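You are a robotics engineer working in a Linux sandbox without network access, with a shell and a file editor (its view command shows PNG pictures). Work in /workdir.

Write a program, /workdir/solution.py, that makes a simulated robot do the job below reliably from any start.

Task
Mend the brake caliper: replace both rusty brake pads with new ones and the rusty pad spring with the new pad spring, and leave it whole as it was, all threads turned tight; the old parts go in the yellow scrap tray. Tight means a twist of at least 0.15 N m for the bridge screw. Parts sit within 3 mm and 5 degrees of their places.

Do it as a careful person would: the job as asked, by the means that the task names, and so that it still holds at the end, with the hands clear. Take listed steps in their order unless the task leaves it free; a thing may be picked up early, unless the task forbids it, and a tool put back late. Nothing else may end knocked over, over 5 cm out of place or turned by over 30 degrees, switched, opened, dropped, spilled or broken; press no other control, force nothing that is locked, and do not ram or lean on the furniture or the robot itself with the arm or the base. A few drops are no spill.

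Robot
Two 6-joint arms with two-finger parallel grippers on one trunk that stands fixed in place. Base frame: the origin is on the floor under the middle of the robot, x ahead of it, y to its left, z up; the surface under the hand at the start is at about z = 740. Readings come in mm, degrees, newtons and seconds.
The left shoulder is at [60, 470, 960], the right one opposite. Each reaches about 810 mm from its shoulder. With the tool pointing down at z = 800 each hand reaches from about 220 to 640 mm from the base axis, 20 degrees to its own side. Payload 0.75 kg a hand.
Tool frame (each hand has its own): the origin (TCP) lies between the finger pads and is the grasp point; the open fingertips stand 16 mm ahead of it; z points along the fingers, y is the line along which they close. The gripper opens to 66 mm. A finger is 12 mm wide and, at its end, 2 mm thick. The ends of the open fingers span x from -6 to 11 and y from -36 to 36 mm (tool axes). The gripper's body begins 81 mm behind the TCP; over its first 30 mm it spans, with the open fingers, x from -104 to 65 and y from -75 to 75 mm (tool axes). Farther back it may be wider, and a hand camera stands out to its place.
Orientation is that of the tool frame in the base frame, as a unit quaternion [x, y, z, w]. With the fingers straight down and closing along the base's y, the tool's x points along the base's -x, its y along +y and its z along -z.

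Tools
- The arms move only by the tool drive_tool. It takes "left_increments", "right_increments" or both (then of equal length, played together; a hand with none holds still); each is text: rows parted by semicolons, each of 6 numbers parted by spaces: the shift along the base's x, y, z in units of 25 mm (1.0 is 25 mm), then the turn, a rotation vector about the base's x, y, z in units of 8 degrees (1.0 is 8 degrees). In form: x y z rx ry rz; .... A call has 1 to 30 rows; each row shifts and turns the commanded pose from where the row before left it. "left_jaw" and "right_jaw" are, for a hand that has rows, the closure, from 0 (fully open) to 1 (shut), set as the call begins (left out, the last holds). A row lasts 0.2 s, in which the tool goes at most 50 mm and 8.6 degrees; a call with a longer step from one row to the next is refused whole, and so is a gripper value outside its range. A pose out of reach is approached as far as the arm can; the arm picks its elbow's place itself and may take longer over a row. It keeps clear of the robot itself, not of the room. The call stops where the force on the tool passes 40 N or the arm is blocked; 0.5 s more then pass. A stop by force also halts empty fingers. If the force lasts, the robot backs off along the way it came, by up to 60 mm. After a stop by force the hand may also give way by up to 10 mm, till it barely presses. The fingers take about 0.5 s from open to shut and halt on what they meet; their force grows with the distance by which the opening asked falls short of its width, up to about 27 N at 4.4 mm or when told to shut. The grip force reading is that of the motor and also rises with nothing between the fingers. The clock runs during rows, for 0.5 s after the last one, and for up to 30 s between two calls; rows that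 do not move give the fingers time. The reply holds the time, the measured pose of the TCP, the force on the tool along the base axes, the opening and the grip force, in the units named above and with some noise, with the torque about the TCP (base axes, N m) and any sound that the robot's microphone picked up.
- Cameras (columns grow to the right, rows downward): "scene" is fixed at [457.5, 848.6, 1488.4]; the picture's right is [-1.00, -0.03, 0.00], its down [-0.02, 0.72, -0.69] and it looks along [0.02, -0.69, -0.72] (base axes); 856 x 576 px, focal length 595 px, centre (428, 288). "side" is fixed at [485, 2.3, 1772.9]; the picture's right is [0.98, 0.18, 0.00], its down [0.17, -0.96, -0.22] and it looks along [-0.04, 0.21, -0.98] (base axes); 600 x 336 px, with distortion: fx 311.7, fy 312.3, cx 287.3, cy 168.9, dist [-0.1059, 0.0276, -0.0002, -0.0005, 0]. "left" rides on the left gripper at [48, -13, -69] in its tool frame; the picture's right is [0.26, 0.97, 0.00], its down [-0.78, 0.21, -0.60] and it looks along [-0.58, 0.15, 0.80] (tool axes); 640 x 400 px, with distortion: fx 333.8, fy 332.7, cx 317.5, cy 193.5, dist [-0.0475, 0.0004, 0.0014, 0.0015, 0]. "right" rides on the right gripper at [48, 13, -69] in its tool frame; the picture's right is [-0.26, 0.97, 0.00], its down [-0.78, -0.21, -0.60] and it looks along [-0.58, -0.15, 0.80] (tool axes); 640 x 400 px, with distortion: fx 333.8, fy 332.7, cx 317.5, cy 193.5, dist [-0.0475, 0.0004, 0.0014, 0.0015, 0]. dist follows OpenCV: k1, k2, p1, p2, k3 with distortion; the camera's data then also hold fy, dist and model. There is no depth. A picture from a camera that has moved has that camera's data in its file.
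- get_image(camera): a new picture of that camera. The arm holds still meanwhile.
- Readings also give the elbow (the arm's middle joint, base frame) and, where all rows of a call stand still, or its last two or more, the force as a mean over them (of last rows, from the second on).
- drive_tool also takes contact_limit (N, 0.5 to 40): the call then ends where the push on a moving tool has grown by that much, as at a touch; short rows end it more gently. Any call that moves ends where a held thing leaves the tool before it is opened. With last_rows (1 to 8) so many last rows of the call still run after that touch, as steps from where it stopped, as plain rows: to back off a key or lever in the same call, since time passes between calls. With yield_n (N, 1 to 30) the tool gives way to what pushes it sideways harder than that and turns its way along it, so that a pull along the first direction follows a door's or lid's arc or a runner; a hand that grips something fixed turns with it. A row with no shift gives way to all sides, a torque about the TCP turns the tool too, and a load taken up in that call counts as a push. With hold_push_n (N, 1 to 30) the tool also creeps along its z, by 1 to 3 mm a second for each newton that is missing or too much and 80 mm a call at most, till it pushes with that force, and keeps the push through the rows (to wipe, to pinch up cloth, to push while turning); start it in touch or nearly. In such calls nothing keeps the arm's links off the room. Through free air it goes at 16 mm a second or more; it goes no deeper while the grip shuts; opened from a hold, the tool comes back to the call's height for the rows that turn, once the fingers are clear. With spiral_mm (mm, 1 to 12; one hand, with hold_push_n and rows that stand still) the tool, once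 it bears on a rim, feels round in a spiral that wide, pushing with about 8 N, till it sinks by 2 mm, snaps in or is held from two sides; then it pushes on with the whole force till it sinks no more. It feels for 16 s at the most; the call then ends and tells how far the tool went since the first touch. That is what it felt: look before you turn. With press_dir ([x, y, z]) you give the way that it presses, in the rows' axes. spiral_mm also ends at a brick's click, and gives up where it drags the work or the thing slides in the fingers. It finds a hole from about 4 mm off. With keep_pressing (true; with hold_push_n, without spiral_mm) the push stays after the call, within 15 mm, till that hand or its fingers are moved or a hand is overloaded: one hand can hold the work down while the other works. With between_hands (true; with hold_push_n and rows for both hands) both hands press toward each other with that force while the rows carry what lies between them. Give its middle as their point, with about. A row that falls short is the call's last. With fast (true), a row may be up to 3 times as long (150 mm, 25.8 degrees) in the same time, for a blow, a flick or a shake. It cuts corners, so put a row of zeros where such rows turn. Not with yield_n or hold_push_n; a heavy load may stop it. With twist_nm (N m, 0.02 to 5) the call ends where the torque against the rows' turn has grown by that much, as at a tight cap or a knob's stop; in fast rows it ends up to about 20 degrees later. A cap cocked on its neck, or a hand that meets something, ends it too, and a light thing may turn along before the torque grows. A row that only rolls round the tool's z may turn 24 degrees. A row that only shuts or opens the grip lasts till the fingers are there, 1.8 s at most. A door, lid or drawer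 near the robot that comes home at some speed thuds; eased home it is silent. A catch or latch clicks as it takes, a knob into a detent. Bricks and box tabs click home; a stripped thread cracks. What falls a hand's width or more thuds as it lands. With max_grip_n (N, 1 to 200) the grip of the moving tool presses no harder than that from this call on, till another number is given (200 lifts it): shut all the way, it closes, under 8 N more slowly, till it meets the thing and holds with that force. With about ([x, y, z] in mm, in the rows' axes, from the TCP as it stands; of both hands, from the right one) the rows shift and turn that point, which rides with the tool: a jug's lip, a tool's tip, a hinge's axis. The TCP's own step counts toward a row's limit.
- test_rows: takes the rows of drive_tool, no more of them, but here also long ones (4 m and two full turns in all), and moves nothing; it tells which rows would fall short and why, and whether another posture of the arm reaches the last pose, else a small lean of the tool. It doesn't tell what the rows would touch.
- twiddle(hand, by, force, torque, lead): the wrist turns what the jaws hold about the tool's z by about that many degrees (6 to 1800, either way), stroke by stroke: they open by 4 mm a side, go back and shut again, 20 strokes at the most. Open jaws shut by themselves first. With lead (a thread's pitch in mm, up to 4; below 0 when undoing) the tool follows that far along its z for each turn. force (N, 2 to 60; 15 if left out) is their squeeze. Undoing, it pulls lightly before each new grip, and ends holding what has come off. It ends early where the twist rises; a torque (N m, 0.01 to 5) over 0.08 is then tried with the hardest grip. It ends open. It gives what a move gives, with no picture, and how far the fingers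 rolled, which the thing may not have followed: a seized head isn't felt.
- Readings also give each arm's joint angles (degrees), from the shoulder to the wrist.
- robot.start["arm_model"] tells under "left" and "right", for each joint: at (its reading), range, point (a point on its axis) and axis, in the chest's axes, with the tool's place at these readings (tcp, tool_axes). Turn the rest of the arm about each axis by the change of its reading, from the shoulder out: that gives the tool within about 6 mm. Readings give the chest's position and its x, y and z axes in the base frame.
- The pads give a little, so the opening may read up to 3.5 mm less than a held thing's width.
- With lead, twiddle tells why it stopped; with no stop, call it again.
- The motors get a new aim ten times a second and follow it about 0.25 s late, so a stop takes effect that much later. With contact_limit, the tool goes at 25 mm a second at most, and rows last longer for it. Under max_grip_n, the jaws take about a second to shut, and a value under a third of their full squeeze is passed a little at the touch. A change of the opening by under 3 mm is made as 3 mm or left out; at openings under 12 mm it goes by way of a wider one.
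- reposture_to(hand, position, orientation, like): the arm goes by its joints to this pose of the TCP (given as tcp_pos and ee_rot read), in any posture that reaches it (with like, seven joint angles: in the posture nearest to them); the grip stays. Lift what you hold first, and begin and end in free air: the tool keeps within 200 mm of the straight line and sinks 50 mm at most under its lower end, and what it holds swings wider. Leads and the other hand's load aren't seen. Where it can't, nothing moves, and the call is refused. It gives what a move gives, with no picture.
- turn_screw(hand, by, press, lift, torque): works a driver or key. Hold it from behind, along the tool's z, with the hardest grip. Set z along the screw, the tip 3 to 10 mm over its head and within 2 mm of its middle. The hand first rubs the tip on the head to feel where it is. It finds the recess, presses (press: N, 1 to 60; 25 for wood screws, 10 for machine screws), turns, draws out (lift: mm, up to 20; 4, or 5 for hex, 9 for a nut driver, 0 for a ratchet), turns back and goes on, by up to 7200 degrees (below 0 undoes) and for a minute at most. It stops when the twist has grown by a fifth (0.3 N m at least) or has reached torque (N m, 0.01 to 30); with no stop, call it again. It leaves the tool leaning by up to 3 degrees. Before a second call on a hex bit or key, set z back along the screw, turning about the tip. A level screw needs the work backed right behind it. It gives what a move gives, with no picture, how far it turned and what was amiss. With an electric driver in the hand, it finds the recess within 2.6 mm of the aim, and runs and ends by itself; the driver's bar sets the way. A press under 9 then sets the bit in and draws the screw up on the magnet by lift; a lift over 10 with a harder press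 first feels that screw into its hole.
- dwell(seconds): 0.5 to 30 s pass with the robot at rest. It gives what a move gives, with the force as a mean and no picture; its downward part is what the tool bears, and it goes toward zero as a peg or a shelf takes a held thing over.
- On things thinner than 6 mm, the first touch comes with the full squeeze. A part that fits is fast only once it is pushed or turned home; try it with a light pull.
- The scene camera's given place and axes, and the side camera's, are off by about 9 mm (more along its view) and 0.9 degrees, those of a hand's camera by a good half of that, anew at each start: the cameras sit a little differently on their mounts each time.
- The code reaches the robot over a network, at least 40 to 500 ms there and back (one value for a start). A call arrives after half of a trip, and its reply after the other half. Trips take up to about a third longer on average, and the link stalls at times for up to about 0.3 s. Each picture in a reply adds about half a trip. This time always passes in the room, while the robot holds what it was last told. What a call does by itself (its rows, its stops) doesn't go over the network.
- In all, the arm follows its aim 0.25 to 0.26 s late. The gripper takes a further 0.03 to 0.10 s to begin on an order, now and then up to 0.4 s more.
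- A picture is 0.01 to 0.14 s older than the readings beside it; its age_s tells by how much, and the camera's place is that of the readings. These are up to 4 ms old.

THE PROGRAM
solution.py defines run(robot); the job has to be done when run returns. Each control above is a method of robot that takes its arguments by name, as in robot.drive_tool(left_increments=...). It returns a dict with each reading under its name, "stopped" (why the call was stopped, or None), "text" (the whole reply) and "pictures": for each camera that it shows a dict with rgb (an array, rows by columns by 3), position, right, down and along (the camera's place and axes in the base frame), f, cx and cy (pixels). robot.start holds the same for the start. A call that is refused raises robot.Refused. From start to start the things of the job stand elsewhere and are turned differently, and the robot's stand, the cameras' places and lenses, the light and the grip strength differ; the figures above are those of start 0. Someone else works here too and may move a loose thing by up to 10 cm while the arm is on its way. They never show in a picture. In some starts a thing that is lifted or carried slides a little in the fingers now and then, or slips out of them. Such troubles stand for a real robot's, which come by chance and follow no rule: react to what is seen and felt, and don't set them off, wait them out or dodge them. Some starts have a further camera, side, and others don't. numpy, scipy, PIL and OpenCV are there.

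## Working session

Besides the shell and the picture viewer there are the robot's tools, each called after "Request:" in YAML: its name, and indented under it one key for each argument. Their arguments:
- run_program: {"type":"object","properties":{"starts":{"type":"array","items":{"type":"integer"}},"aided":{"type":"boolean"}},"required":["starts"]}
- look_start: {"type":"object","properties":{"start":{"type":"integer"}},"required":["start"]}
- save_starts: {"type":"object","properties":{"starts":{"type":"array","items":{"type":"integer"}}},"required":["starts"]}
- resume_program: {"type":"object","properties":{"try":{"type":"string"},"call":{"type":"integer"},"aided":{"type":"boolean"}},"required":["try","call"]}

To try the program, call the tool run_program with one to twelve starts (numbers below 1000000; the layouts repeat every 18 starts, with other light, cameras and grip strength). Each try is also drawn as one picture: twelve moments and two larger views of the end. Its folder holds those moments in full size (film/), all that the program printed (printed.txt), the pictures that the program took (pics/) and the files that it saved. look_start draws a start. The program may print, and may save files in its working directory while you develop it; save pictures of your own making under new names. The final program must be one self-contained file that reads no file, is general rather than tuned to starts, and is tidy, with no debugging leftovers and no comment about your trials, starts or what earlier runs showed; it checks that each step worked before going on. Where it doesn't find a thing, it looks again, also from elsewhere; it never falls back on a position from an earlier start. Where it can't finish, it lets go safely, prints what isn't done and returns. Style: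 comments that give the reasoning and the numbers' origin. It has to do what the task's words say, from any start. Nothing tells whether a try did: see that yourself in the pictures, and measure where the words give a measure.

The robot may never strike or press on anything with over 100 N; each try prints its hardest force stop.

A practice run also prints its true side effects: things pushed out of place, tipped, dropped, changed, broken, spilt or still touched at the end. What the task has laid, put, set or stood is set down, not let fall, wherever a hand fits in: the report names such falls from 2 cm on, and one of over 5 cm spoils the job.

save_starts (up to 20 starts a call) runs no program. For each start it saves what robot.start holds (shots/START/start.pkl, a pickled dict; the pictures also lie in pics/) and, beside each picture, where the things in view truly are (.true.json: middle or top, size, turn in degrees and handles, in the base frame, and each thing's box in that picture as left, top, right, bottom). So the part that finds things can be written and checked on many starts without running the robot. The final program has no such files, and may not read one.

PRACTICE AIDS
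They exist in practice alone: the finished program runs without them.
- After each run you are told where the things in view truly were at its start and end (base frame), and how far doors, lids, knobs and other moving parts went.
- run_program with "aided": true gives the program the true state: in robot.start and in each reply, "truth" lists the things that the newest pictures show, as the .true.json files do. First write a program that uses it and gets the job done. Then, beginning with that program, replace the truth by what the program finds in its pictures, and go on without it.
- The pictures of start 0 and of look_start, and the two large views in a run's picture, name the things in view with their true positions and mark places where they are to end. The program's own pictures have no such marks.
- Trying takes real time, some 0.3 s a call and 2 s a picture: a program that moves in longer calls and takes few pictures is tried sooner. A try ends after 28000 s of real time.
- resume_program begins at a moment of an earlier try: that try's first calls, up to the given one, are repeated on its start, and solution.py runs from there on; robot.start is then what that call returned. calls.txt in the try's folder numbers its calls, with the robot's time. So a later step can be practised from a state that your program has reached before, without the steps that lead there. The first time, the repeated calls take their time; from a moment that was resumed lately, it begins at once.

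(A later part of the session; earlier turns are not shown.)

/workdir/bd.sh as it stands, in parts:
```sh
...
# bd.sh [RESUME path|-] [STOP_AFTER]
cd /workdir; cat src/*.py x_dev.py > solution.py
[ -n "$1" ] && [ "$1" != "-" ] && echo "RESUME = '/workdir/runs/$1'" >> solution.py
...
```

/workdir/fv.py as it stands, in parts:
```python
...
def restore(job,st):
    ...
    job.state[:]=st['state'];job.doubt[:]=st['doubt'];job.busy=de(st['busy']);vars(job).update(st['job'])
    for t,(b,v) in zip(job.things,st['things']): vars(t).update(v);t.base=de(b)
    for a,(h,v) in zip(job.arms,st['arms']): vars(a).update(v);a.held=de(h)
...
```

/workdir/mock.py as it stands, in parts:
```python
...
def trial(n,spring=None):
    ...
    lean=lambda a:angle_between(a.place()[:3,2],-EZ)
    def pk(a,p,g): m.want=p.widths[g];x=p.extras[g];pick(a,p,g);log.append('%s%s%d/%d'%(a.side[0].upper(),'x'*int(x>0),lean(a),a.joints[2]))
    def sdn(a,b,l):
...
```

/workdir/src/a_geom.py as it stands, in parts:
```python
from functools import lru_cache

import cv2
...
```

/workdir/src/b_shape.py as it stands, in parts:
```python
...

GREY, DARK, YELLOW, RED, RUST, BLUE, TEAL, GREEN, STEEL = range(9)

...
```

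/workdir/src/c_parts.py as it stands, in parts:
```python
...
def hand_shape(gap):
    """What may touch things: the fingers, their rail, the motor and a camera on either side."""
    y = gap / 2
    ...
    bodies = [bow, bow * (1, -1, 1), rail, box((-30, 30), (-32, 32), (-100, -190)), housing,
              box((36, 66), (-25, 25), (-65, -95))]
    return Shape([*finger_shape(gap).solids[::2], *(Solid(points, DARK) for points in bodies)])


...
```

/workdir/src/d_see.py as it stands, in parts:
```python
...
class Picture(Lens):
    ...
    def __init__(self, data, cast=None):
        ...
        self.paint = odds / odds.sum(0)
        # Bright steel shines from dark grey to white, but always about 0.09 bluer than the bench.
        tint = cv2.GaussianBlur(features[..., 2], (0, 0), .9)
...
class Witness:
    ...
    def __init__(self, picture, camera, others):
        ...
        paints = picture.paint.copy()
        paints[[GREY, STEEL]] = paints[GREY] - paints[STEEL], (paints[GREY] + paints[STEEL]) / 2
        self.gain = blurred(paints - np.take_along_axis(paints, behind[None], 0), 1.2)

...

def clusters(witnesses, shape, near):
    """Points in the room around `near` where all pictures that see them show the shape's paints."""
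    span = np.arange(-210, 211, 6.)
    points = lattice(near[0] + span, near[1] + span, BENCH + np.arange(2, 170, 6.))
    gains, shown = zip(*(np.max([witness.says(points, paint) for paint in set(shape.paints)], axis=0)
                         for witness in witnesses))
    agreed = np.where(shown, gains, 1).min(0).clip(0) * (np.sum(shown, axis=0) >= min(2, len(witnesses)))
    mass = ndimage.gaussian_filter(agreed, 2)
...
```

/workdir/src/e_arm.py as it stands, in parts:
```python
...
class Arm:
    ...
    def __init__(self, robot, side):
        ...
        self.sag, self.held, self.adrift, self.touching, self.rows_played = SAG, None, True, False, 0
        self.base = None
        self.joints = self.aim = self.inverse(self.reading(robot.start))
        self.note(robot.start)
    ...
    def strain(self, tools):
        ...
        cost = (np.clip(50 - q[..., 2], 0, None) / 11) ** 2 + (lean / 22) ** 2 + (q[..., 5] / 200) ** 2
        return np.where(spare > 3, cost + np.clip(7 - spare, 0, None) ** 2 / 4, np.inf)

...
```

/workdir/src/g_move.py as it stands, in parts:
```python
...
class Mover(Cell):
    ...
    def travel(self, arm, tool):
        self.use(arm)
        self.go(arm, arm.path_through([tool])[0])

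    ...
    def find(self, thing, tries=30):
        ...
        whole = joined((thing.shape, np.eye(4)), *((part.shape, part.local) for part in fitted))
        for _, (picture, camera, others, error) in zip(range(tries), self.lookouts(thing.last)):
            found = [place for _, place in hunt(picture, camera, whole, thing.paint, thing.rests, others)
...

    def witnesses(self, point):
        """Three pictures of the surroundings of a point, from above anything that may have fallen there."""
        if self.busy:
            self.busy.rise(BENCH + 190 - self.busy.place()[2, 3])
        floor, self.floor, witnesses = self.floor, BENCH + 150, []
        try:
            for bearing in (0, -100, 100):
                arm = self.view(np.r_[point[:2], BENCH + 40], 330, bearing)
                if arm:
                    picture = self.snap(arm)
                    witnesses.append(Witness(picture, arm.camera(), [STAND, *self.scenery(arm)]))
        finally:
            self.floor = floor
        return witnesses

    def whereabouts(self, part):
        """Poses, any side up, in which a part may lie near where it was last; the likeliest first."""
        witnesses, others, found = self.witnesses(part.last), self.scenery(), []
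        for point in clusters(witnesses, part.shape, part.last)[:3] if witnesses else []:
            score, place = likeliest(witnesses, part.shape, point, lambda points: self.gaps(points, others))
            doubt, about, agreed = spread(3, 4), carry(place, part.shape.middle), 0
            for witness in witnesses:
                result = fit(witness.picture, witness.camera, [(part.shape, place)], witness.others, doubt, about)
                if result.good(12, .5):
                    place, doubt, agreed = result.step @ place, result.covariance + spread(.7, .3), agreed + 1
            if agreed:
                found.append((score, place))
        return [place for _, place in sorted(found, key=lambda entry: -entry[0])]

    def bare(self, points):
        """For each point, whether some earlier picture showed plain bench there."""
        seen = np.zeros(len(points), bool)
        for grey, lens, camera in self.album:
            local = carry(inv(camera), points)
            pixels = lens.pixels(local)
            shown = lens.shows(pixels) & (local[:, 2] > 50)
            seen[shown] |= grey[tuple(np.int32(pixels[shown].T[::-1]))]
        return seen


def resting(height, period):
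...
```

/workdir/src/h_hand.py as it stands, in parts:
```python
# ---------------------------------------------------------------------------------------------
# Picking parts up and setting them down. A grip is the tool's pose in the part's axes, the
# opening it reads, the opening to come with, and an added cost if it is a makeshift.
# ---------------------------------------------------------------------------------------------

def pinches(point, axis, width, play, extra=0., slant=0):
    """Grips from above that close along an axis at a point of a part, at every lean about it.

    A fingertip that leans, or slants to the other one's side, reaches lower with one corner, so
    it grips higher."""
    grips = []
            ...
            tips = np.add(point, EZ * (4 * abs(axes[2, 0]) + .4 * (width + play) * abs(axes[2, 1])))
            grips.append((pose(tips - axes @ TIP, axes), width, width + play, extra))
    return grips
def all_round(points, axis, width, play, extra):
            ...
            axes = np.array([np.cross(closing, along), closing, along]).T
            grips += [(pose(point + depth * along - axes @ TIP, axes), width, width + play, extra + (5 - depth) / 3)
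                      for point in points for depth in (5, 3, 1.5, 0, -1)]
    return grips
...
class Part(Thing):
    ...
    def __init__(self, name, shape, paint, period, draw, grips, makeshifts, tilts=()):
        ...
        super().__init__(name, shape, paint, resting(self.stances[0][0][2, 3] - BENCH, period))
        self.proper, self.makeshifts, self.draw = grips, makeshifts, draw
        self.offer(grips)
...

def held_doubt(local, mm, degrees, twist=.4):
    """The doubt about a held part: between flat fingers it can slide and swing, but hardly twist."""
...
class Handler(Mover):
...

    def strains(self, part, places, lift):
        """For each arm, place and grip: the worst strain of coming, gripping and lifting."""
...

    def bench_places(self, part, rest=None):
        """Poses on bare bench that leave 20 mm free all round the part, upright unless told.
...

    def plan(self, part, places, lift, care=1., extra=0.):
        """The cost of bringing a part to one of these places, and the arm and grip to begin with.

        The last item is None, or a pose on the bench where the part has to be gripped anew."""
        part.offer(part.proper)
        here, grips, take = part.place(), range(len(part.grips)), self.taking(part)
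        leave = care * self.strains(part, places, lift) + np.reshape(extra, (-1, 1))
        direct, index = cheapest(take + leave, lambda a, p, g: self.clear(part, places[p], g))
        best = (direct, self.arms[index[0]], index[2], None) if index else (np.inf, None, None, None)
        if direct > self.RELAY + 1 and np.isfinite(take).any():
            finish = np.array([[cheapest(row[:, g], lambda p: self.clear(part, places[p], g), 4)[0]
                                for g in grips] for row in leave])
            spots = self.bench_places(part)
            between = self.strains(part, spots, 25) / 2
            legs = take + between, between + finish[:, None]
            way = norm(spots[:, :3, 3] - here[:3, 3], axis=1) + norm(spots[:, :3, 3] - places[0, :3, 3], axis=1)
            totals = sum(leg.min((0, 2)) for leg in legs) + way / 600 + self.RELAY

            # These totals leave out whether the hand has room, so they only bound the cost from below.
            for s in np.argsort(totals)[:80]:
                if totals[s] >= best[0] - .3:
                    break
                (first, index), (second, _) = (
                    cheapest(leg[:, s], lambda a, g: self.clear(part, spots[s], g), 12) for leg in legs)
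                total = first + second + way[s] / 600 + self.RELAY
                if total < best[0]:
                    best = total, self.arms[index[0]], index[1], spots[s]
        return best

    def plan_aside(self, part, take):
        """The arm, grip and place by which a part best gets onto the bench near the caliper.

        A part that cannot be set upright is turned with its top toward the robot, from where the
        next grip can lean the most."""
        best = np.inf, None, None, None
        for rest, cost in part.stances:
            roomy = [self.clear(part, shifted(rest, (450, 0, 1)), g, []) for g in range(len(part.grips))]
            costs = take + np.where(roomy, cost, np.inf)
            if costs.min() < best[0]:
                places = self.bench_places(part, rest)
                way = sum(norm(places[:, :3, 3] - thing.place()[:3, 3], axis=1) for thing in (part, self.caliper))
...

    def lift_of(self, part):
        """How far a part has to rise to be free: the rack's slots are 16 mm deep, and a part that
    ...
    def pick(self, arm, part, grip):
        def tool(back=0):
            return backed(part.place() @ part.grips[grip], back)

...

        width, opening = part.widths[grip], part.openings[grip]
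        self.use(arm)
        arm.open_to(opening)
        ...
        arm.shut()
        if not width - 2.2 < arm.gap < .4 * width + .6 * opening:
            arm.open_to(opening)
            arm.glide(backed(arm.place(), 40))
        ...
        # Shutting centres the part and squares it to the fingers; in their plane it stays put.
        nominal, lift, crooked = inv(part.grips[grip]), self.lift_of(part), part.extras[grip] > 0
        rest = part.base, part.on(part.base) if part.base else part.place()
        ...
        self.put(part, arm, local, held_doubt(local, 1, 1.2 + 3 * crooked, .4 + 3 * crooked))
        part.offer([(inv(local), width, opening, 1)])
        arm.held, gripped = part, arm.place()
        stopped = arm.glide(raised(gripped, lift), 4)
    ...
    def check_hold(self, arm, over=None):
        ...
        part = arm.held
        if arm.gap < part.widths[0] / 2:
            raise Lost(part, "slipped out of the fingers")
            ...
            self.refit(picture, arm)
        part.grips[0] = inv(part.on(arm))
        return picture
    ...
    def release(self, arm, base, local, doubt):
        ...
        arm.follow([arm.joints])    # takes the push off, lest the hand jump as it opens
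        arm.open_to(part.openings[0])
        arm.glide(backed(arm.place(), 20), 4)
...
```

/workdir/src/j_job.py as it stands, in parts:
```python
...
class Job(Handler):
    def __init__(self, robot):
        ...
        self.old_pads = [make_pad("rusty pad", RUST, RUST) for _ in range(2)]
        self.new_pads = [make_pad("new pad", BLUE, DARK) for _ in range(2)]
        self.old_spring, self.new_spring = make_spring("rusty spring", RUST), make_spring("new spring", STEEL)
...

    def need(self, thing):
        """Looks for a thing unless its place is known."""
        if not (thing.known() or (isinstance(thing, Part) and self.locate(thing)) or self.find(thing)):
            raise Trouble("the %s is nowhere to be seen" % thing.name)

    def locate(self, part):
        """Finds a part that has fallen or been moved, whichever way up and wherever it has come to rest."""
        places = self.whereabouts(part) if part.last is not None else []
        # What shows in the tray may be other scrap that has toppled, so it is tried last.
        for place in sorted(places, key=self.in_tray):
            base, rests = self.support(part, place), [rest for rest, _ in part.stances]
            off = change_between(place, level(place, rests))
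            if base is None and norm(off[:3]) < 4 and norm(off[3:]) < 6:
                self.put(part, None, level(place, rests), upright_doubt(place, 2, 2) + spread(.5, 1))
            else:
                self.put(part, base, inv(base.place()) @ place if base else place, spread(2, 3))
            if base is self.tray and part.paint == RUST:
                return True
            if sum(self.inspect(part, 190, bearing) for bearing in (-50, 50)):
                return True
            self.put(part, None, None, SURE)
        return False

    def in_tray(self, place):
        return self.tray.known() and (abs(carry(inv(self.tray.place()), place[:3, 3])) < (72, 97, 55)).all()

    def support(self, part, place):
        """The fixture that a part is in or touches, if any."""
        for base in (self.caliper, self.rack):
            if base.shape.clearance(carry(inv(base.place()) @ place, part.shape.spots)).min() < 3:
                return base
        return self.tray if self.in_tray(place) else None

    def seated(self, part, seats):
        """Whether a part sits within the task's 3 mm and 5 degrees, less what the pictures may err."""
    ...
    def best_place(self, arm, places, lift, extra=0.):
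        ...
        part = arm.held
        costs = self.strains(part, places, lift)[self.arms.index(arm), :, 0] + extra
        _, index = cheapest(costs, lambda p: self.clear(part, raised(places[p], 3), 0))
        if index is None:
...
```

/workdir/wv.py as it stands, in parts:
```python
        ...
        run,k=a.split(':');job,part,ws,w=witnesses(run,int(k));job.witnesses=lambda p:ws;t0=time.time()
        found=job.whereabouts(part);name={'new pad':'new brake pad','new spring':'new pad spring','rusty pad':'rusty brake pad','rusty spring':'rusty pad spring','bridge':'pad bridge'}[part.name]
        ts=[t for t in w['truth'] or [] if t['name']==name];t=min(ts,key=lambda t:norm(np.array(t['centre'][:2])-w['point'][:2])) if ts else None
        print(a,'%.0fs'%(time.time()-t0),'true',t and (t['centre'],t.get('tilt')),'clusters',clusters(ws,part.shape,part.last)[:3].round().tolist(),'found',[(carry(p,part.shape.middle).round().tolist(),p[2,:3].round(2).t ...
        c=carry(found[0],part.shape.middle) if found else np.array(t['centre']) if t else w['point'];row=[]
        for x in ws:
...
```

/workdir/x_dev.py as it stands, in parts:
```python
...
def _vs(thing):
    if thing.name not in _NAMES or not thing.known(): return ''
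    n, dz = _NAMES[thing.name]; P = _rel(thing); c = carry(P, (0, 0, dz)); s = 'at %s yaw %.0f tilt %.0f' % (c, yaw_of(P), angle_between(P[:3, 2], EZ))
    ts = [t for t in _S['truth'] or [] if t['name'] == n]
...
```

```bash
cd /workdir && python3 - <<'E'
from ed import *
sub('src/a_geom.py','from functools import lru_cache\n','from collections import namedtuple\nfrom functools import lru_cache\nfrom itertools import islice\n')
sub('src/b_shape.py','GREEN, STEEL = range(9)','GREEN, DIM, STEEL = range(10)')
sub('src/d_see.py','''        # Bright steel shines''','''        # A new lining is as grey as the bench, only dimmer, by 0.35 to 1 in log brightness.
        self.paint[DIM] = self.paint[[GREY, DARK]].sum(0) * np.clip((.5 - abs(features[..., 0] + .68)) / .14, 0, 1)
        # Bright steel shines''',
'''        paints[[GREY, STEEL]] = paints[GREY] - paints[STEEL], (paints[GREY] + paints[STEEL]) / 2
''','''        # Shadows on the bench look like lining, and steel does not always show its tint.
        paints[GREY] *= 1 - np.maximum(paints[STEEL], .6 * paints[DIM])
        paints[STEEL] = (picture.paint[GREY] + paints[STEEL]) / 2
''','def clusters(witnesses, shape, near):','def clusters(witnesses, paint, near):',"show the shape's paints.",'show a paint.',
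'''    gains, shown = zip(*(np.max([witness.says(points, paint) for paint in set(shape.paints)], axis=0)
                         for witness in witnesses))
''','''    gains, shown = zip(*(witness.says(points, paint) for witness in witnesses))
''')
sub('src/j_job.py','make_pad("new pad", BLUE, DARK)','make_pad("new pad", BLUE, DIM)')
between('src/g_move.py','    def witnesses(self','    def bare','''    def witnesses(self, point):
        """Three pictures of the surroundings of a point, from above anything that may have fallen there."""
        if self.busy:
            self.busy.rise(BENCH + 190 - self.busy.place()[2, 3])
        floor, self.floor, witnesses = self.floor, BENCH + 150, []
        try:
            for bearing in (0, -100, 100):
                arm = self.view(np.r_[point[:2], BENCH + 30], 330, bearing)
                if arm:
                    arm.open_to(FULL_GAP)
                    picture = self.snap(arm)
                    witnesses.append(Witness(picture, arm.camera(), [STAND, *self.scenery(arm)]))
        finally:
            self.floor = floor
        return witnesses

    def leads(self, part):
        """Points to look for a part at: where it was last, then wherever its paint shows."""
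        tried = [part.last]
        yield part.last
        for picture, camera, others, _ in self.lookouts(part.last):
            for point in patches(picture, camera, part.paint, BENCH + 10, 30, picture.uncovered(camera, others))[:2]:
                if min(norm((point - other)[:2]) for other in tried) > 40:
                    tried.append(point)
                    yield point

    def whereabouts(self, part, near):
        """Poses, any side up, in which a part may lie near a point; the likeliest first."""
        witnesses, others, found = self.witnesses(near), self.scenery(), []
        for point in clusters(witnesses, part.paint, near)[:3] if witnesses else []:
            score, place = likeliest(witnesses, part.shape, point, lambda points: self.gaps(points, others))
            doubt, about, agreed = spread(3, 4), carry(place, part.shape.middle), 0
            for witness in witnesses:
                result = fit(witness.picture, witness.camera, [(part.shape, place)], witness.others, doubt, about)
                if result.good(12, .5):
                    place, doubt, agreed = result.step @ place, result.covariance + spread(.7, .3), agreed + 1
            if agreed:
                found.append((score, place))
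        return [place for _, place in sorted(found, key=lambda entry: -entry[0])]

''')
sub('src/g_move.py','for _, (picture, camera, others, error) in zip(range(tries), self.lookouts(thing.last)):','for picture, camera, others, error in islice(self.lookouts(thing.last), tries):')
between('src/j_job.py','    def need(self','    def in_tray','''    def need(self, thing):
        """Looks for a thing unless its place is known."""
        fallen = isinstance(thing, Part) and thing.last is not None
        if not (thing.known() or (self.locate(thing) if fallen else self.find(thing))):
            raise Trouble("the %s is nowhere to be seen" % thing.name)

    def locate(self, part):
        """Finds a part that has fallen or been moved, whichever way up and wherever it has come to rest."""
        for point in islice(self.leads(part), 7):
            # What shows in the tray may be other scrap that has toppled, so it is tried last.
            for place in sorted(self.whereabouts(part, point), key=self.in_tray):
                self.lay(part, place)
                if part.base is self.tray and part.paint == RUST:
                    return True
                if sum(self.inspect(part, 190, bearing) for bearing in (-50, 50)):
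                    return True
                self.put(part, None, None, SURE)
        return False

    def lay(self, part, place):
        """Believes a part at a pose: in or on a fixture that it touches, else on the bench."""
        touched = [base for base in (self.caliper, self.rack)
                   if base.shape.clearance(carry(inv(base.place()) @ place, part.shape.spots)).min() < 3]
        base = self.tray if self.in_tray(place) else touched[0] if touched else None
        flat = level(place, [rest for rest, _ in part.stances])
        if base:
            self.put(part, base, inv(base.place()) @ place, spread(2, 3))
        elif abs(place - flat)[2, 3] < 4 and angle_between(place[2, :3], flat[2, :3]) < 6:
            self.put(part, None, flat, upright_doubt(flat, 2, 2) + spread(.4, 1))
        else:
            self.put(part, None, place, spread(2, 3))

''')
between('src/j_job.py','    def support(self','    def seated','')
sub('src/j_job.py','self.strains(part, places, lift)[self.arms.index(arm), :, 0] + extra','self.strains([arm.grip], places, lift)[self.arms.index(arm), :, 0] + extra','raised(places[p], 3), 0))','raised(places[p], 3), arm.grip))')
between('src/h_hand.py','# Picking parts up','def pinches','''# Picking parts up and setting them down.
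# ---------------------------------------------------------------------------------------------

# The tool's pose in the part's axes, the opening it reads, the opening to come with, and an added
# cost if the grip is a makeshift.
Grip = namedtuple("Grip", "pose width opening extra")


''')
sub('src/h_hand.py','grips.append((pose(tips - axes @ TIP, axes), width, width + play, extra))','grips.append(Grip(pose(tips - axes @ TIP, axes), width, width + play, extra))',
'''grips += [(pose(point + depth * along - axes @ TIP, axes), width, width + play, extra + (5 - depth) / 3)
''','''grips += [Grip(pose(point + depth * along - axes @ TIP, axes), width, width + play, extra + (5 - depth) / 3)
''')
between('src/h_hand.py','        self.proper, self.makeshifts','def held_doubt','''        self.grips, self.makeshifts, self.draw = grips, makeshifts, draw

    def admits(self, grip):
        """Whether the open hand gets to a grip without touching the part itself."""
        hand, points = hand_shape(round(grip.opening)), carry(inv(grip.pose), self.shape.spots[::2])
        return all(hand.clearance(points + EZ * back).min() > 1 for back in (0, 12, 30))


''')
between('src/h_hand.py','    def strains(self','    def bench_places','''    def strains(self, grips, places, lift):
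        """For each arm, place and grip: the worst strain of coming, gripping and lifting."""
        tools = places[:, None] @ np.array([grip.pose for grip in grips])
        worst = [np.max([arm.strain(tools), arm.strain(raised(tools, lift)), arm.strain(backed(tools, 40))], axis=0)
                 for arm in self.arms]
        return np.array(worst) + [grip.extra for grip in grips]

    def clear(self, part, place, grip, others=None):
        """Whether there is room for the hand; a makeshift grip does with half the margin."""
        others = self.scenery(without=self.riders(part)) if others is None else others
        return all(self.room(backed(place @ grip.pose, back), grip.opening, others, 3.5 if grip.extra else 7) > 0
                   for back in (0, 30))

    def clear_of_bench(self, part, rest, grip):
        return self.clear(part, shifted(rest, (450, 0, .5)), grip, [])

    def taking(self, part, grips):
        """For each arm and grip, the cost of taking the part from where it is."""
        here = part.place()
        costs = self.strains(grips, here[None], self.lift_of(part))
        costs[..., [not (np.isfinite(costs[..., g]).any() and self.clear(part, here, grip))
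                    for g, grip in enumerate(grips)]] = np.inf
        return costs

    def any_grips(self, part):
        """Whatever grips work where the part lies, the best one from each side."""
        grips, here, chosen = [*part.grips, *part.makeshifts], part.place(), {}
        costs = self.strains(grips, here[None], self.lift_of(part)).min(0)[0]
        for grip in (grips[g] for g in np.argsort(costs)[:np.isfinite(costs).sum()]):
            side = tuple(grip.pose[:3, :3].round(1).ravel())
            if side not in chosen and len(chosen) < 60 and part.admits(grip) and self.clear(part, here, grip):
                chosen[side] = grip
        if not chosen:
            raise Trouble("no hand gets at the " + part.name)
        return list(chosen.values())

    def righting_grips(self, part, rest):
        """For a part lying on the bench: the grips, leaning 40 degrees at most, that are nearest to its top."""
        grips = sorted((grip for grip in part.makeshifts if (rest @ grip.pose)[2, 2] < -.75),
                       key=lambda grip: (grip.pose[2, 2].round(2), grip.extra))
        return list(islice((grip for grip in grips if part.admits(grip) and self.clear_of_bench(part, rest, grip)), 4))

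''')
between('src/h_hand.py','    def plan(self','    def lift_of','''    def plan(self, part, places, lift, care=1., extra=0.):
        """The cost of bringing a part to one of these places, and the arm and grip to begin with.

        The last item is None, or a pose on the bench where the part has to be gripped anew."""
        here, grips, take = part.place(), part.grips, self.taking(part, part.grips)
        leave = care * self.strains(grips, places, lift) + np.reshape(extra, (-1, 1))
        direct, index = cheapest(take + leave, lambda a, p, g: self.clear(part, places[p], grips[g]))
        best = (direct, self.arms[index[0]], grips[index[2]], None) if index else (np.inf, None, None, None)
        if direct > self.RELAY + 1 and np.isfinite(take).any():
            finish = np.array([[cheapest(row[:, g], lambda p: self.clear(part, places[p], grip), 4)[0]
                                for g, grip in enumerate(grips)] for row in leave])
            spots = self.bench_places(part)
            between = self.strains(grips, spots, 25) / 2
            legs = take + between, between + finish[:, None]
            way = norm(spots[:, :3, 3] - here[:3, 3], axis=1) + norm(spots[:, :3, 3] - places[0, :3, 3], axis=1)
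            totals = sum(leg.min((0, 2)) for leg in legs) + way / 600 + self.RELAY

            # These totals leave out whether the hand has room, so they only bound the cost from below.
            for s in np.argsort(totals)[:80]:
                if totals[s] >= best[0] - .3:
                    break
                (first, index), (second, _) = (
                    cheapest(leg[:, s], lambda a, g: self.clear(part, spots[s], grips[g]), 12) for leg in legs)
                total = first + second + way[s] / 600 + self.RELAY
                if total < best[0]:
                    best = total, self.arms[index[0]], grips[index[1]], spots[s]
        return best

    def plan_aside(self, part, grips, take):
        """The arm, grip and place by which a part best gets onto the bench near the caliper.

        A part that cannot be set upright yet is laid where a next grip can do that."""
        best = np.inf, None, None, None
        for rest, cost in part.stances:
            costs = take + [cost if self.clear_of_bench(part, rest, grip) else np.inf for grip in grips]
            if costs.min() >= best[0]:
                continue
            places = self.bench_places(part, rest)
            extra = sum(norm(places[:, :3, 3] - thing.place()[:3, 3], axis=1) for thing in (part, self.caliper)) / 200
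            onward = self.righting_grips(part, rest) if rest[2, 2] < .1 else None
            if onward:
                strains = self.strains(onward, places, 65).min(0)
                extra += strains.min(1) / 2

            @lru_cache(maxsize=None)
            def goes_on(p):
                return not onward or self.clear(part, raised(places[p], .5), onward[strains[p].argmin()])

            total, index = cheapest(costs + self.strains(grips, places, 25) / 2 + extra[:, None], lambda a, p, g: (
                goes_on(p) and self.clear(part, raised(places[p], .5), grips[g])), 2000)
            if total < best[0]:
                best = total, self.arms[index[0]], grips[index[2]], places[index[1]]
        if np.isinf(best[0]):
            raise Trouble("no hand can put the %s on the bench" % part.name)
        return best[1:]

    def put_aside(self, arm):
        """Sets the held part on the bench. If it has to be left tilted, it falls and is looked for anew."""
        part, take = arm.held, np.array([[[0 if each is arm else np.inf]] for each in self.arms])
        _, _, place = self.plan_aside(part, [arm.grip], take)
        self.set_down(arm, None, place)
        if .1 < place[2, 2] < .99:
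            self.forget(part)

    def bring_out(self, part):
        """Fetches a part out of a corner, or sets it up after a fall."""
        grips = self.any_grips(part)
        arm, grip, _ = self.plan_aside(part, grips, self.taking(part, grips))
        self.pick(arm, part, grip)
        self.put_aside(arm)

''')
sub('src/h_hand.py','part.place() @ part.grips[grip], back','part.place() @ grip.pose, back','''        width, opening = part.widths[grip], part.openings[grip]
''','','''        self.use(arm)
        arm.open_to(opening)''','''        self.use(arm)
        arm.open_to(grip.opening)''','''        if not width - 2.2 < arm.gap < .4 * width + .6 * opening:
            arm.open_to(opening)''','''        if not grip.width - 2.2 < arm.gap < .4 * grip.width + .6 * grip.opening:
            arm.open_to(grip.opening)''','inv(part.grips[grip]), self.lift_of(part), part.extras[grip] > 0','inv(grip.pose), self.lift_of(part), grip.extra > 0',
'''        part.offer([(inv(local), width, opening, 1)])
        arm.held, gripped = part, arm.place()''','''        arm.held, arm.grip, gripped = part, grip._replace(pose=inv(local), extra=1), arm.place()''',
'part.widths[0] / 2','arm.grip.width / 2','part.grips[0] = inv(part.on(arm))','arm.grip = arm.grip._replace(pose=inv(part.on(arm)))','part.openings[0]','arm.grip.opening')
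sub('src/e_arm.py','self.base = None\n','self.base = self.grip = None\n')
# harness
sub('x_dev.py',"'grip', g, 'lean %.0f' % angle_between((part.place() @ part.grips[g])[:3, 2], -EZ), arm.rough_joints(part.place() @ part.grips[g]).round()","'w', g.width, 'x%.1f' % g.extra, 'lean %.0f' % angle_between((part.place() @ g.pose)[:3, 2], -EZ), arm.rough_joints(part.place() @ g.pose).round()")
between('x_dev.py',"_wrap(Mover, 'whereabouts'","_wrap(Job, 'locate'","""_wrap(Mover, 'whereabouts', lambda self, part, near: tr('whereabouts', part.name, near), lambda r, self, part, near: (_wit[-1].update(thing=self.things.index(part), found=r), tr(' wit#%d' % (len(_wit) - 1), *['%s up %s' % (p[:3, 3], p[2, :3]) for p in r])))
""")
between('x_dev.py',"_wrap(Handler, 'plan_aside'","_wrap(Handler, 'refit'","""_wrap(Handler, 'plan_aside', None, lambda r, self, part, *a: tr('aside', r[0].side, 'rel', r[1].pose[:3, 2], 'tip', carry(r[1].pose, TIP), 'w', r[1].width, 'to', r[2][:3, 3], 'up', r[2][2, :3], 'lean %.0f' % angle_between((r[2] @ r[1].pose)[:3, 2], -EZ)))
""")
sub('x_dev.py',"s = 'at %s yaw %.0f tilt %.0f'","s = 'at %s yaw %.0f tilt %.0f'")
sub('mock.py','m.want=p.widths[g];x=p.extras[g];','m.want=g.width;x=g.extra;')
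sub('wv.py','job.whereabouts(part)','job.whereabouts(part,part.last)','clusters(ws,part.shape,','clusters(ws,part.paint,','g[DARK]','g[DIM]','c=carry(found[0],part.shape.middle) if found else np.array(t[\'centre\']) if t else w[\'point\']','c=carry(found[0],part.shape.middle) if found else [*clusters(ws,part.paint,part.last),w[\'point\']][0]')
sub('fv.py',"vars(t).update(v);t.base","vars(t).update({k:x for k,x in v.items() if k!='paint'});t.base")
sub('x_dev.py',"('errors', 'base', 'span', 'grips', 'widths', 'openings', 'extras')","('errors', 'base', 'span', 'paint')")
E
O=-g python3 wv.py 027_start0:0 027_start1:0 027_start4:0
cat > t2.py <<'E'
from fv import *
for run,k in (('027_start4',28),('027_start9',28)):
    job,p,arm,part,f=state(run,k);job.floor=BENCH;print(part.name,part.place()[:3,3]);P0=part.place()
    for flip in (0,1):
      job.put(part,None,P0@pose(rotation=rot_z(180*flip)),SURE)
      for it in range(3):
        t0=time.time();grips=job.any_grips(part);a,g,P=job.plan_aside(part,grips,job.taking(part,grips))
        print('%.0fs'%(time.time()-t0),len(grips),a.side,g.pose[:3,2],carry(g.pose,TIP),g.width,'to',P[:3,3],P[2,:3],'leans',angle_between((part.place()@g.pose)[:3,2],-EZ).round(),angle_between((P@g.pose)[:3,2],-EZ).round())
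        job.put(part,None,P,SURE)
        if P[2,2]>.9: break
E
python3 t2.py
```

```text
027_start0:0 2s true ([552.0, -110.0, 776.0], 0) clusters [[417.0, -194.0, 742.0]] found [([392.0, -192.0, 748.0], [1.0, 0.01, -0.0])]
027_start1:0 2s true ([389.0, 12.0, 747.0], 90) clusters [[363.0, 3.0, 742.0]] found [([387.0, 8.0, 747.0], [1.0, -0.01, -0.01])]
027_start4:0 3s true ([413.0, -171.0, 747.0], 90) clusters [[419.0, -166.0, 742.0]] found [([419.0, -172.0, 745.0], [-1.0, -0.0, 0.01])]
new pad [ 419.52 -172.56  746.33]
4s 21 right [1. 0. 0.] [ 0.35  0.   24.  ] 27.5 to [ 345.  -150.   746.8] [-1.  0.  0.] leans 2.0 0.0
4s 25 left [ 0.77  0.   -0.64] [-0.82  0.   17.79] 27.5 to [345. -25. 772.] [0. 0. 1.] leans 40.0 50.0
4s 16 right [-0.98  0.   -0.17] [-3.67  0.   24.17] 27.5 to [345. -50. 772.] [0. 0. 1.] leans 12.0 80.0
new pad [ 405.65 -187.22  746.64]
4s 12 right [1. 0. 0.] [ 0.35  0.   24.  ] 27.5 to [370.  -75.  746.8] [-1.  0.  0.] leans 1.0 0.0
3s 26 right [ 0.77  0.   -0.64] [-0.82  0.   20.79] 27.5 to [395. -75. 772.] [0. 0. 1.] leans 40.0 50.0
4s 12 right [-1.  0. -0.] [-4.65  0.   24.  ] 27.5 to [370. -75. 747.] [1. 0. 0.] leans 1.0 0.0
3s 20 right [-0.87  0.   -0.5 ] [-3.78  0.   21.5 ] 27.5 to [370. -75. 772.] [0. 0. 1.] leans 30.0 60.0
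```

View /workdir/v/wv.png

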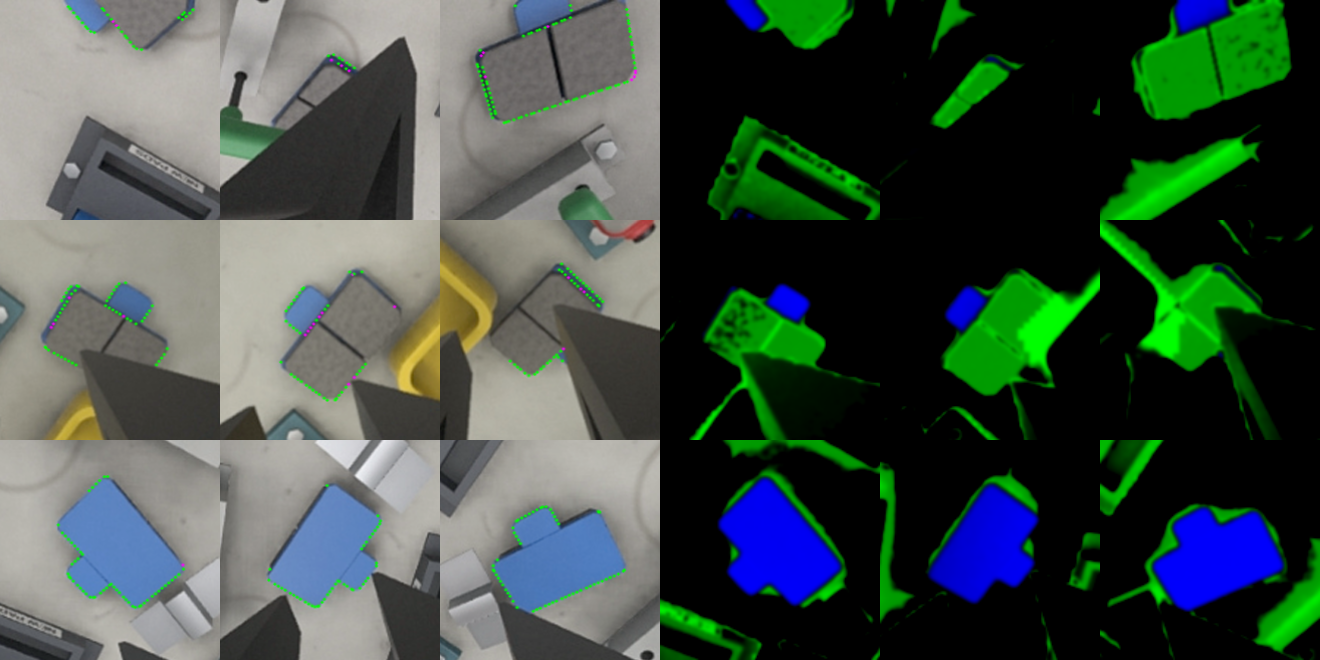

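```bash
cd /workdir && python3 - <<'E'
from fv import *
d,job=logs('027_start4');print(job.arms[0].links)
E
python3 - <<'E'
from ed import *
sub('src/c_parts.py','''the motor and a camera on either side."""''','''the motor, a camera on either side, the wrist."""''',
'''              box((36, 66), (-25, 25), (-65, -95))]''','''              box((36, 66), (-25, 25), (-65, -95)), box((-40, 40), (-40, 40), (-190, -270))]''')
sub('src/e_arm.py','np.where(spare > 3, cost','np.where((spare > 3) & (lean < 68), cost')
E
cat src/*.py x_dev.py x_drop.py > solution.py; echo "CYCLES = CYCLES[:5]; LIMIT=1900" >> solution.py; python3 -m py_compile solution.py
```

```text
[np.float64(305.88429184905846), np.float64(300.0995001661949), np.float64(199.72228218203395)]
```

```bash
cd /workdir && sed -i 's/box((-40, 40), (-40, 40), (-190, -270))/box((-38, 38), (-38, 38), (-165, -240))/' src/c_parts.py && cat src/*.py x_dev.py x_drop.py > solution.py; echo "CYCLES = CYCLES[:5]; LIMIT=1900" >> solution.py; python3 -m py_compile solution.py
```

```text
(no output)
```

Request:
run_program:
  starts: [0,1,4,9]
  aided: true

```text
start 0: the program ran to its end; ended at 912 s after 458 calls; force stops 0; side effects: none; picture: runs/028_start0/film.png
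truly, at the start (base frame, mm): new brake pad middle [498.0, -110.0, 776.0], turned -90.0 degrees; new brake pad middle [552.0, -110.0, 776.0], turned -90.0 degrees; new pad spring middle [417.0, -27.0, 746.0], turned 41.0 degrees; pad bridge middle [475.0, 150.0, 844.0], turned -90.0 degrees; bridge screw middle [475.0, 206.0, 843.0], turned -90.0 degrees; bridge screw middle [475.0, 94.0, 843.0], turned -90.0 degrees; rusty brake pad middle [456.0, 150.0, 816.0], turned -90.0 degrees; rusty brake pad middle [493.0, 150.0, 816.0], turned 90.0 degrees; rusty pad spring middle [475.0, 150.0, 836.0], turned -90.0 degrees; scrap top [485.0, 430.0, 744.0], turned -88.0 degrees; green t-handle hex key middle [320.0, -164.0, 800.0], turned -180.0 degrees; yellow scrap tray middle [485.0, 430.0, 760.0], turned -88.0 degrees
truly, at the end (base frame, mm): new brake pad middle [424.0, -126.0, 772.0], turned -130.0 degrees; new brake pad middle [552.0, -110.0, 776.0], turned -90.0 degrees; new pad spring middle [375.0, -51.0, 746.0], turned 130.0 degrees; pad bridge middle [475.0, 150.0, 844.0], turned -90.0 degrees; bridge screw middle [475.0, 206.0, 843.0], turned -90.0 degrees; bridge screw middle [475.0, 94.0, 843.0], turned -90.0 degrees; rusty brake pad middle [456.0, 150.0, 816.0], turned -90.0 degrees; rusty brake pad middle [493.0, 150.0, 816.0], turned 90.0 degrees; rusty pad spring middle [475.0, 150.0, 836.0], turned -90.0 degrees; scrap top [485.0, 430.0, 744.0], turned -88.0 degrees; green t-handle hex key middle [320.0, -164.0, 800.0], turned -180.0 degrees; yellow scrap tray middle [485.0, 430.0, 760.0], turned -88.0 degrees
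101 243s   DROP pad bench [422.3 -50.5 918. ]
133 319s    at None up [-1.  0.  0.] at [ -60.6 -413.1    6.7] yaw 117 tilt 90 ERR [-0.6 -0.1 -0.3] yaw 83 tilt 90
210 445s    back True 201s at [ -50.4 -275.2   31.9] yaw -41 tilt 0 ERR [-0.4 -0.2 -0.1] yaw 0 tilt 0
226 480s   DROP spring bench [ 395.3 -210.6  899.4]
245 530s    at None up [-0.  0.  1.] at [ -70.  -370.     6.4] yaw -61 tilt 0 ERR [-1.  -1.   0.4] yaw -0 tilt 0
271 574s    back True 94s at [-100.2 -200.     6.5] yaw 40 tilt 0 ERR [-1.2  0.   0.5] yaw -0 tilt 0
308 627s   DROP pad rack [491.3 -73.5 889.4]
326 665s    at None up [ 1.  0. -0.] at [ -41.1 -169.2    7.1] yaw 34 tilt 90 ERR [-0.1 -0.2  0.1] yaw 18 tilt 90
365 737s   the new pad slipped out of the fingers; trying again
383 784s    at None up [ 1.  0. -0.] at [ -52.1 -349.3    7.2] yaw 32 tilt 90 ERR [-0.1 -0.3  0.2] yaw 53 tilt 90
435 873s    back True 246s at [ -51.3 -276.5   32.2] yaw -40 tilt 0 ERR [-0.3 -0.5  0.2] yaw -0 tilt 0
456 902s The caliper is mended.
calls 458 pics 111 sim 912s real 440s cpu 82s

start 1: the program ran to its end; ended at 1189 s after 485 calls; force stops 0; side effects: none; picture: runs/028_start1/film.png
truly, at the start (base frame, mm): new brake pad middle [498.0, -410.0, 776.0], turned -90.0 degrees; new brake pad middle [552.0, -410.0, 776.0], turned -90.0 degrees; new pad spring middle [593.0, -133.0, 746.0], turned -68.0 degrees; pad bridge middle [475.0, -150.0, 844.0], turned -90.0 degrees; bridge screw middle [475.0, -94.0, 843.0], turned -90.0 degrees; bridge screw middle [475.0, -206.0, 843.0], turned -90.0 degrees; rusty brake pad middle [456.0, -150.0, 816.0], turned -90.0 degrees; rusty brake pad middle [494.0, -150.0, 816.0], turned 90.0 degrees; rusty pad spring middle [475.0, -150.0, 836.0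], turned -90.0 degrees; scrap top [485.0, 130.0, 744.0], turned -88.0 degrees; green t-handle hex key middle [320.0, -464.0, 800.0], turned -180.0 degrees; yellow scrap tray middle [485.0, 130.0, 760.0], turned -88.0 degrees
truly, at the end (base frame, mm): new brake pad middle [395.0, -297.0, 772.0], turned -10.0 degrees; new brake pad middle [552.0, -410.0, 776.0], turned -90.0 degrees; new pad spring middle [456.0, -2.0, 746.0], turned 5.0 degrees; pad bridge middle [475.0, -150.0, 844.0], turned -90.0 degrees; bridge screw middle [475.0, -94.0, 843.0], turned -90.0 degrees; bridge screw middle [475.0, -206.0, 843.0], turned -90.0 degrees; rusty brake pad middle [456.0, -150.0, 816.0], turned -90.0 degrees; rusty brake pad middle [494.0, -150.0, 816.0], turned 90.0 degrees; rusty pad spring middle [475.0, -150.0, 836.0], turned -90.0 degrees; scrap top [489.0, 137.0, 744.0], turned -88.0 degrees; green t-handle hex key middle [320.0, -464.0, 800.0], turned -180.0 degrees
92 224s   DROP pad bench [409.1 -12.3 906.4]
126 301s    at None up [-1. -0. -0.] at [-100.7 -166.     7.5] yaw -174 tilt 92 ERR [ 3.3 -1.  -1.5] yaw 38 tilt 93
179 392s    back True 168s at [ -76.4 -146.8   32.4] yaw 80 tilt 0 ERR [3.6 0.2 0.4] yaw 0 tilt 0
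197 427s   the new spring was not between the fingers; trying again
259 562s   DROP spring bench [453.6 -34.8 834.7]
279 626s    at None up [-0. -0.  1.] at [-19.2 147.6  18.4] yaw -85 tilt 0 ERR [-0.2 -0.4 12.4] yaw -0 tilt 180
289 650s   the new spring is not where it was; trying again
307 703s    at None up [ 0. -0.  1.] at [-18.9 147.5  18.7] yaw -85 tilt 0 ERR [ 0.1 -0.5 12.7] yaw -0 tilt 180
316 727s   the new spring is not where it was; trying again
334 779s    at None up [-0.  0.  1.] at [-18.8 147.7  18.9] yaw -85 tilt 0 ERR [ 0.2 -0.3 12.9] yaw -0 tilt 180
344 804s   the new spring is not where it was; trying again
362 855s    at None up [-0.  0.  1.] at [-18.7 147.5  18.5] yaw -85 tilt 0 ERR [ 0.3 -0.5 12.5] yaw -0 tilt 180
372 880s   the new spring is not where it was; trying again
390 931s    at None up [0. 0. 1.] at [-18.6 147.6  18.6] yaw -85 tilt 1 ERR [ 0.4 -0.4 12.6] yaw -0 tilt 180
401 953s   the new spring is not where it was; trying again
419 1007s    at None up [ 0. -0.  1.] at [-18.6 147.7  18.5] yaw -85 tilt 1 ERR [ 0.4 -0.3 12.5] yaw -0 tilt 180
427 1029s   the new spring is not where it was; trying again
445 1077s    at None up [ 0. -0.  1.] at [-18.7 147.6  18.4] yaw -85 tilt 0 ERR [ 0.3 -0.4 12.4] yaw -0 tilt 180
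455 1100s   the new spring is not where it was; trying again
473 1151s    at None up [ 0. -0.  1.] at [-18.5 147.6  18.5] yaw -85 tilt 0 ERR [ 0.5 -0.4 12.5] yaw -0 tilt 180
483 1175s Stopped, since the new spring is not where it was. Not done: cycle; cycle; cycle; cycle.
calls 485 pics 129 sim 1188s real 653s cpu 239s

start 4: the program ran to its end; ended at 572 s after 227 calls; force stops 0; side effects: bc spring is still touched; picture: runs/028_start4/film.png
truly, at the start (base frame, mm): new brake pad middle [498.0, -210.0, 776.0], turned -90.0 degrees; new brake pad middle [552.0, -210.0, 776.0], turned -90.0 degrees; new pad spring middle [430.0, -100.0, 746.0], turned 155.0 degrees; pad bridge middle [475.0, 50.0, 844.0], turned -90.0 degrees; bridge screw middle [475.0, 106.0, 843.0], turned -90.0 degrees; bridge screw middle [475.0, -6.0, 843.0], turned -90.0 degrees; rusty brake pad middle [456.0, 50.0, 816.0], turned -90.0 degrees; rusty brake pad middle [494.0, 50.0, 816.0], turned 90.0 degrees; rusty pad spring middle [475.0, 50.0, 836.0], turned -90.0 degrees; scrap top [485.0, 330.0, 744.0], turned -88.0 degrees; green t-handle hex key middle [320.0, -264.0, 800.0], turned -180.0 degrees; yellow scrap tray middle [485.0, 330.0, 760.0], turned -88.0 degrees
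truly, at the end (base frame, mm): new brake pad middle [414.0, -197.0, 772.0], turned 50.0 degrees; new brake pad middle [552.0, -210.0, 776.0], turned -90.0 degrees; new pad spring middle [459.0, -209.0, 793.0], turned 35.0 degrees; pad bridge middle [475.0, 50.0, 844.0], turned -90.0 degrees; bridge screw middle [475.0, 106.0, 843.0], turned -90.0 degrees; bridge screw middle [475.0, -6.0, 843.0], turned -90.0 degrees; rusty brake pad middle [456.0, 50.0, 816.0], turned -90.0 degrees; rusty brake pad middle [494.0, 50.0, 816.0], turned 90.0 degrees; rusty pad spring middle [475.0, 50.0, 836.0], turned -90.0 degrees; scrap top [485.0, 330.0, 744.0], turned -88.0 degrees; green t-handle hex key middle [320.0, -264.0, 800.0], turned -180.0 degrees; yellow scrap tray middle [485.0, 330.0, 760.0], turned -88.0 degrees; caliper leaflet middle [756.0, 80.0, 873.0], turned -87.0 degrees; clipboard middle [795.0, -480.0, 749.0], turned -98.0 degrees
107 294s   DROP pad bench [ 438.8 -156.3  889. ]
123 334s    at None up [-1.  0. -0.] at [ -80.5 -261.     6.3] yaw 127 tilt 90 ERR [-0.5  0.  -0.7] yaw -30 tilt 90
176 451s    back True 157s at [ -62.1 -246.6   31.8] yaw 140 tilt 0 ERR [-1.1  0.4 -0.2] yaw -0 tilt 0
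196 491s   DROP spring bench [ 451.6 -224.4  862.1]
214 546s    at rack up [-0.2 -0.2  1. ] at [ -20.  -262.1   19.3] yaw 122 tilt 17 ERR [-2.  -0.1  0.3] yaw -3 tilt 17
227 571s   the right arm has no free way; trying again
227 571s   the right arm has no free way; trying again
227 571s   the right arm has no free way; trying again
227 571s   the right arm has no free way; trying again
227 571s   the right arm has no free way; trying again
227 571s   the right arm has no free way; trying again
227 571s   the right arm has no free way; trying again
227 571s Stopped, since the right arm has no free way. Not done: cycle; cycle; cycle; cycle.
ob.free_hand()
    ~~~~~~~~~~~~~^^
  File "solution.py", line 1926, in free_hand
    self.put_aside(arm)
    ~~~~~~~~~~~~~~^^^^^
  File "solution.py", line 1516, in put_aside
    self.set_down(arm, None, place)
    ~~~~~~~~~~~~~^^^^^^^^^^^^^^^^^^
  File "solution.py", line 2281, in g
    r = f(self, *a, **k)
  File "solution.py", line 1629, in set_down
    self.travel(arm, tool(25))
    ~~~~~~~~~~~^^^^^^^^^^^^^^^
  File "solution.py", line 1181, in travel
    self.go(arm, arm.path_through([tool])[0])
    ~~~~~~~^^^^^^^^^^^^^^^^^^^^^^^^^^^^^^^^^^
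  File "solution.py", line 1174, in go
    raise Trouble("the %s arm has no free way" % arm.side)
<run_path>.Trouble: the right arm has no free way

calls 227 pics 62 sim 571s real 275s cpu 58s

start 9: the program ran to its end; ended at 1905 s after 833 calls; force stops 0; side effects: none; picture: runs/028_start9/film.png
truly, at the start (base frame, mm): new brake pad middle [548.0, -360.0, 776.0], turned -90.0 degrees; new brake pad middle [602.0, -360.0, 776.0], turned -90.0 degrees; new pad spring middle [412.0, -190.0, 746.0], turned 88.0 degrees; pad bridge middle [525.0, -100.0, 844.0], turned -90.0 degrees; bridge screw middle [525.0, -156.0, 843.0], turned -90.0 degrees; rusty brake pad middle [507.0, -100.0, 816.0], turned -90.0 degrees; rusty brake pad middle [544.0, -100.0, 816.0], turned 90.0 degrees; rusty pad spring middle [525.0, -100.0, 836.0], turned -90.0 degrees; scrap top [535.0, 180.0, 744.0], turned -88.0 degrees; green t-handle hex key middle [370.0, -414.0, 800.0], turned -180.0 degrees; yellow scrap tray middle [535.0, 180.0, 760.0], turned -88.0 degrees
truly, at the end (base frame, mm): new brake pad middle [522.0, -111.0, 863.0], turned -112.0 degrees; new brake pad middle [602.0, -360.0, 776.0], turned -90.0 degrees; new pad spring middle [350.0, -148.0, 746.0], turned 110.0 degrees; pad bridge middle [525.0, -100.0, 844.0], turned -90.0 degrees; bridge screw middle [525.0, -44.0, 843.0], turned -90.0 degrees; rusty brake pad middle [507.0, -100.0, 816.0], turned -90.0 degrees; rusty pad spring middle [525.0, -100.0, 836.0], turned -90.0 degrees; scrap top [535.0, 180.0, 744.0], turned -88.0 degrees; green t-handle hex key middle [370.0, -414.0, 800.0], turned -180.0 degrees; caliper leaflet middle [816.0, -150.0, 873.0], turned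 -87.0 degrees
104 237s   DROP pad bench [ 439.9 -151.9  912.7]
122 278s    at None up [-1.  0.  0.] at [-161.1 -130.5    6.7] yaw -40 tilt 90 ERR [-0.1  0.5 -1.3] yaw -70 tilt 92
202 412s    back True 175s at [-123.8   26.8   31.7] yaw -161 tilt 0 ERR [ 0.2  0.8 -0.3] yaw 0 tilt 0
208 423s   the new spring is not where it was; trying again
244 497s   DROP spring bench [ 341.  -174.8  893. ]
263 542s    at None up [-0.  0.  1.] at [-175.3  -72.2    5.7] yaw -36 tilt 0 ERR [-0.3  0.8 -0.3] yaw -0 tilt 0
287 574s    back True 76s at [-174.5  -46.8    6.1] yaw 20 tilt 0 ERR [0.5 1.2 0.1] yaw -0 tilt 0
309 615s   DROP pad caliper [ 523.8 -120.6  934.6]
401 842s   the new pad is nowhere to be seen; trying again
493 1068s   the new pad is nowhere to be seen; trying again
580 1280s   the new pad is nowhere to be seen; trying again
666 1493s   the new pad is nowhere to be seen; trying again
770 1738s   the new pad is nowhere to be seen; trying again
                 ~~~~~~~~~~~~~~^^^^^^
  File "solution.py", line 2281, in g
    r = f(self, *a, **k)
  File "solution.py", line 1270, in witnesses
    arm.open_to(FULL_GAP)
    ~~~~~~~~~~~^^^^^^^^^^
  File "solution.py", line 941, in open_to
    self.drive([], jaw=1 - gap / FULL_GAP, rest=2)
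    ~~~~~~~~~~^^^^^^^^^^^^^^^^^^^^^^^^^^^^^^^^^^^^
  File "solution.py", line 2281, in g
    r = f(self, *a, **k)
  File "solution.py", line 867, in drive
    reply = self.robot.drive_tool(**options)
  File "solution.py", line 2248, in g
    if _S['time'] > LIMIT: raise RuntimeError('harness time limit')
                           ^^^^^^^^^^^^^^^^^^^^^^^^^^^^^^^^^^^^^^^^
RuntimeError: harness time limit

calls 834 pics 191 sim 1904s real 803s cpu 128s
```

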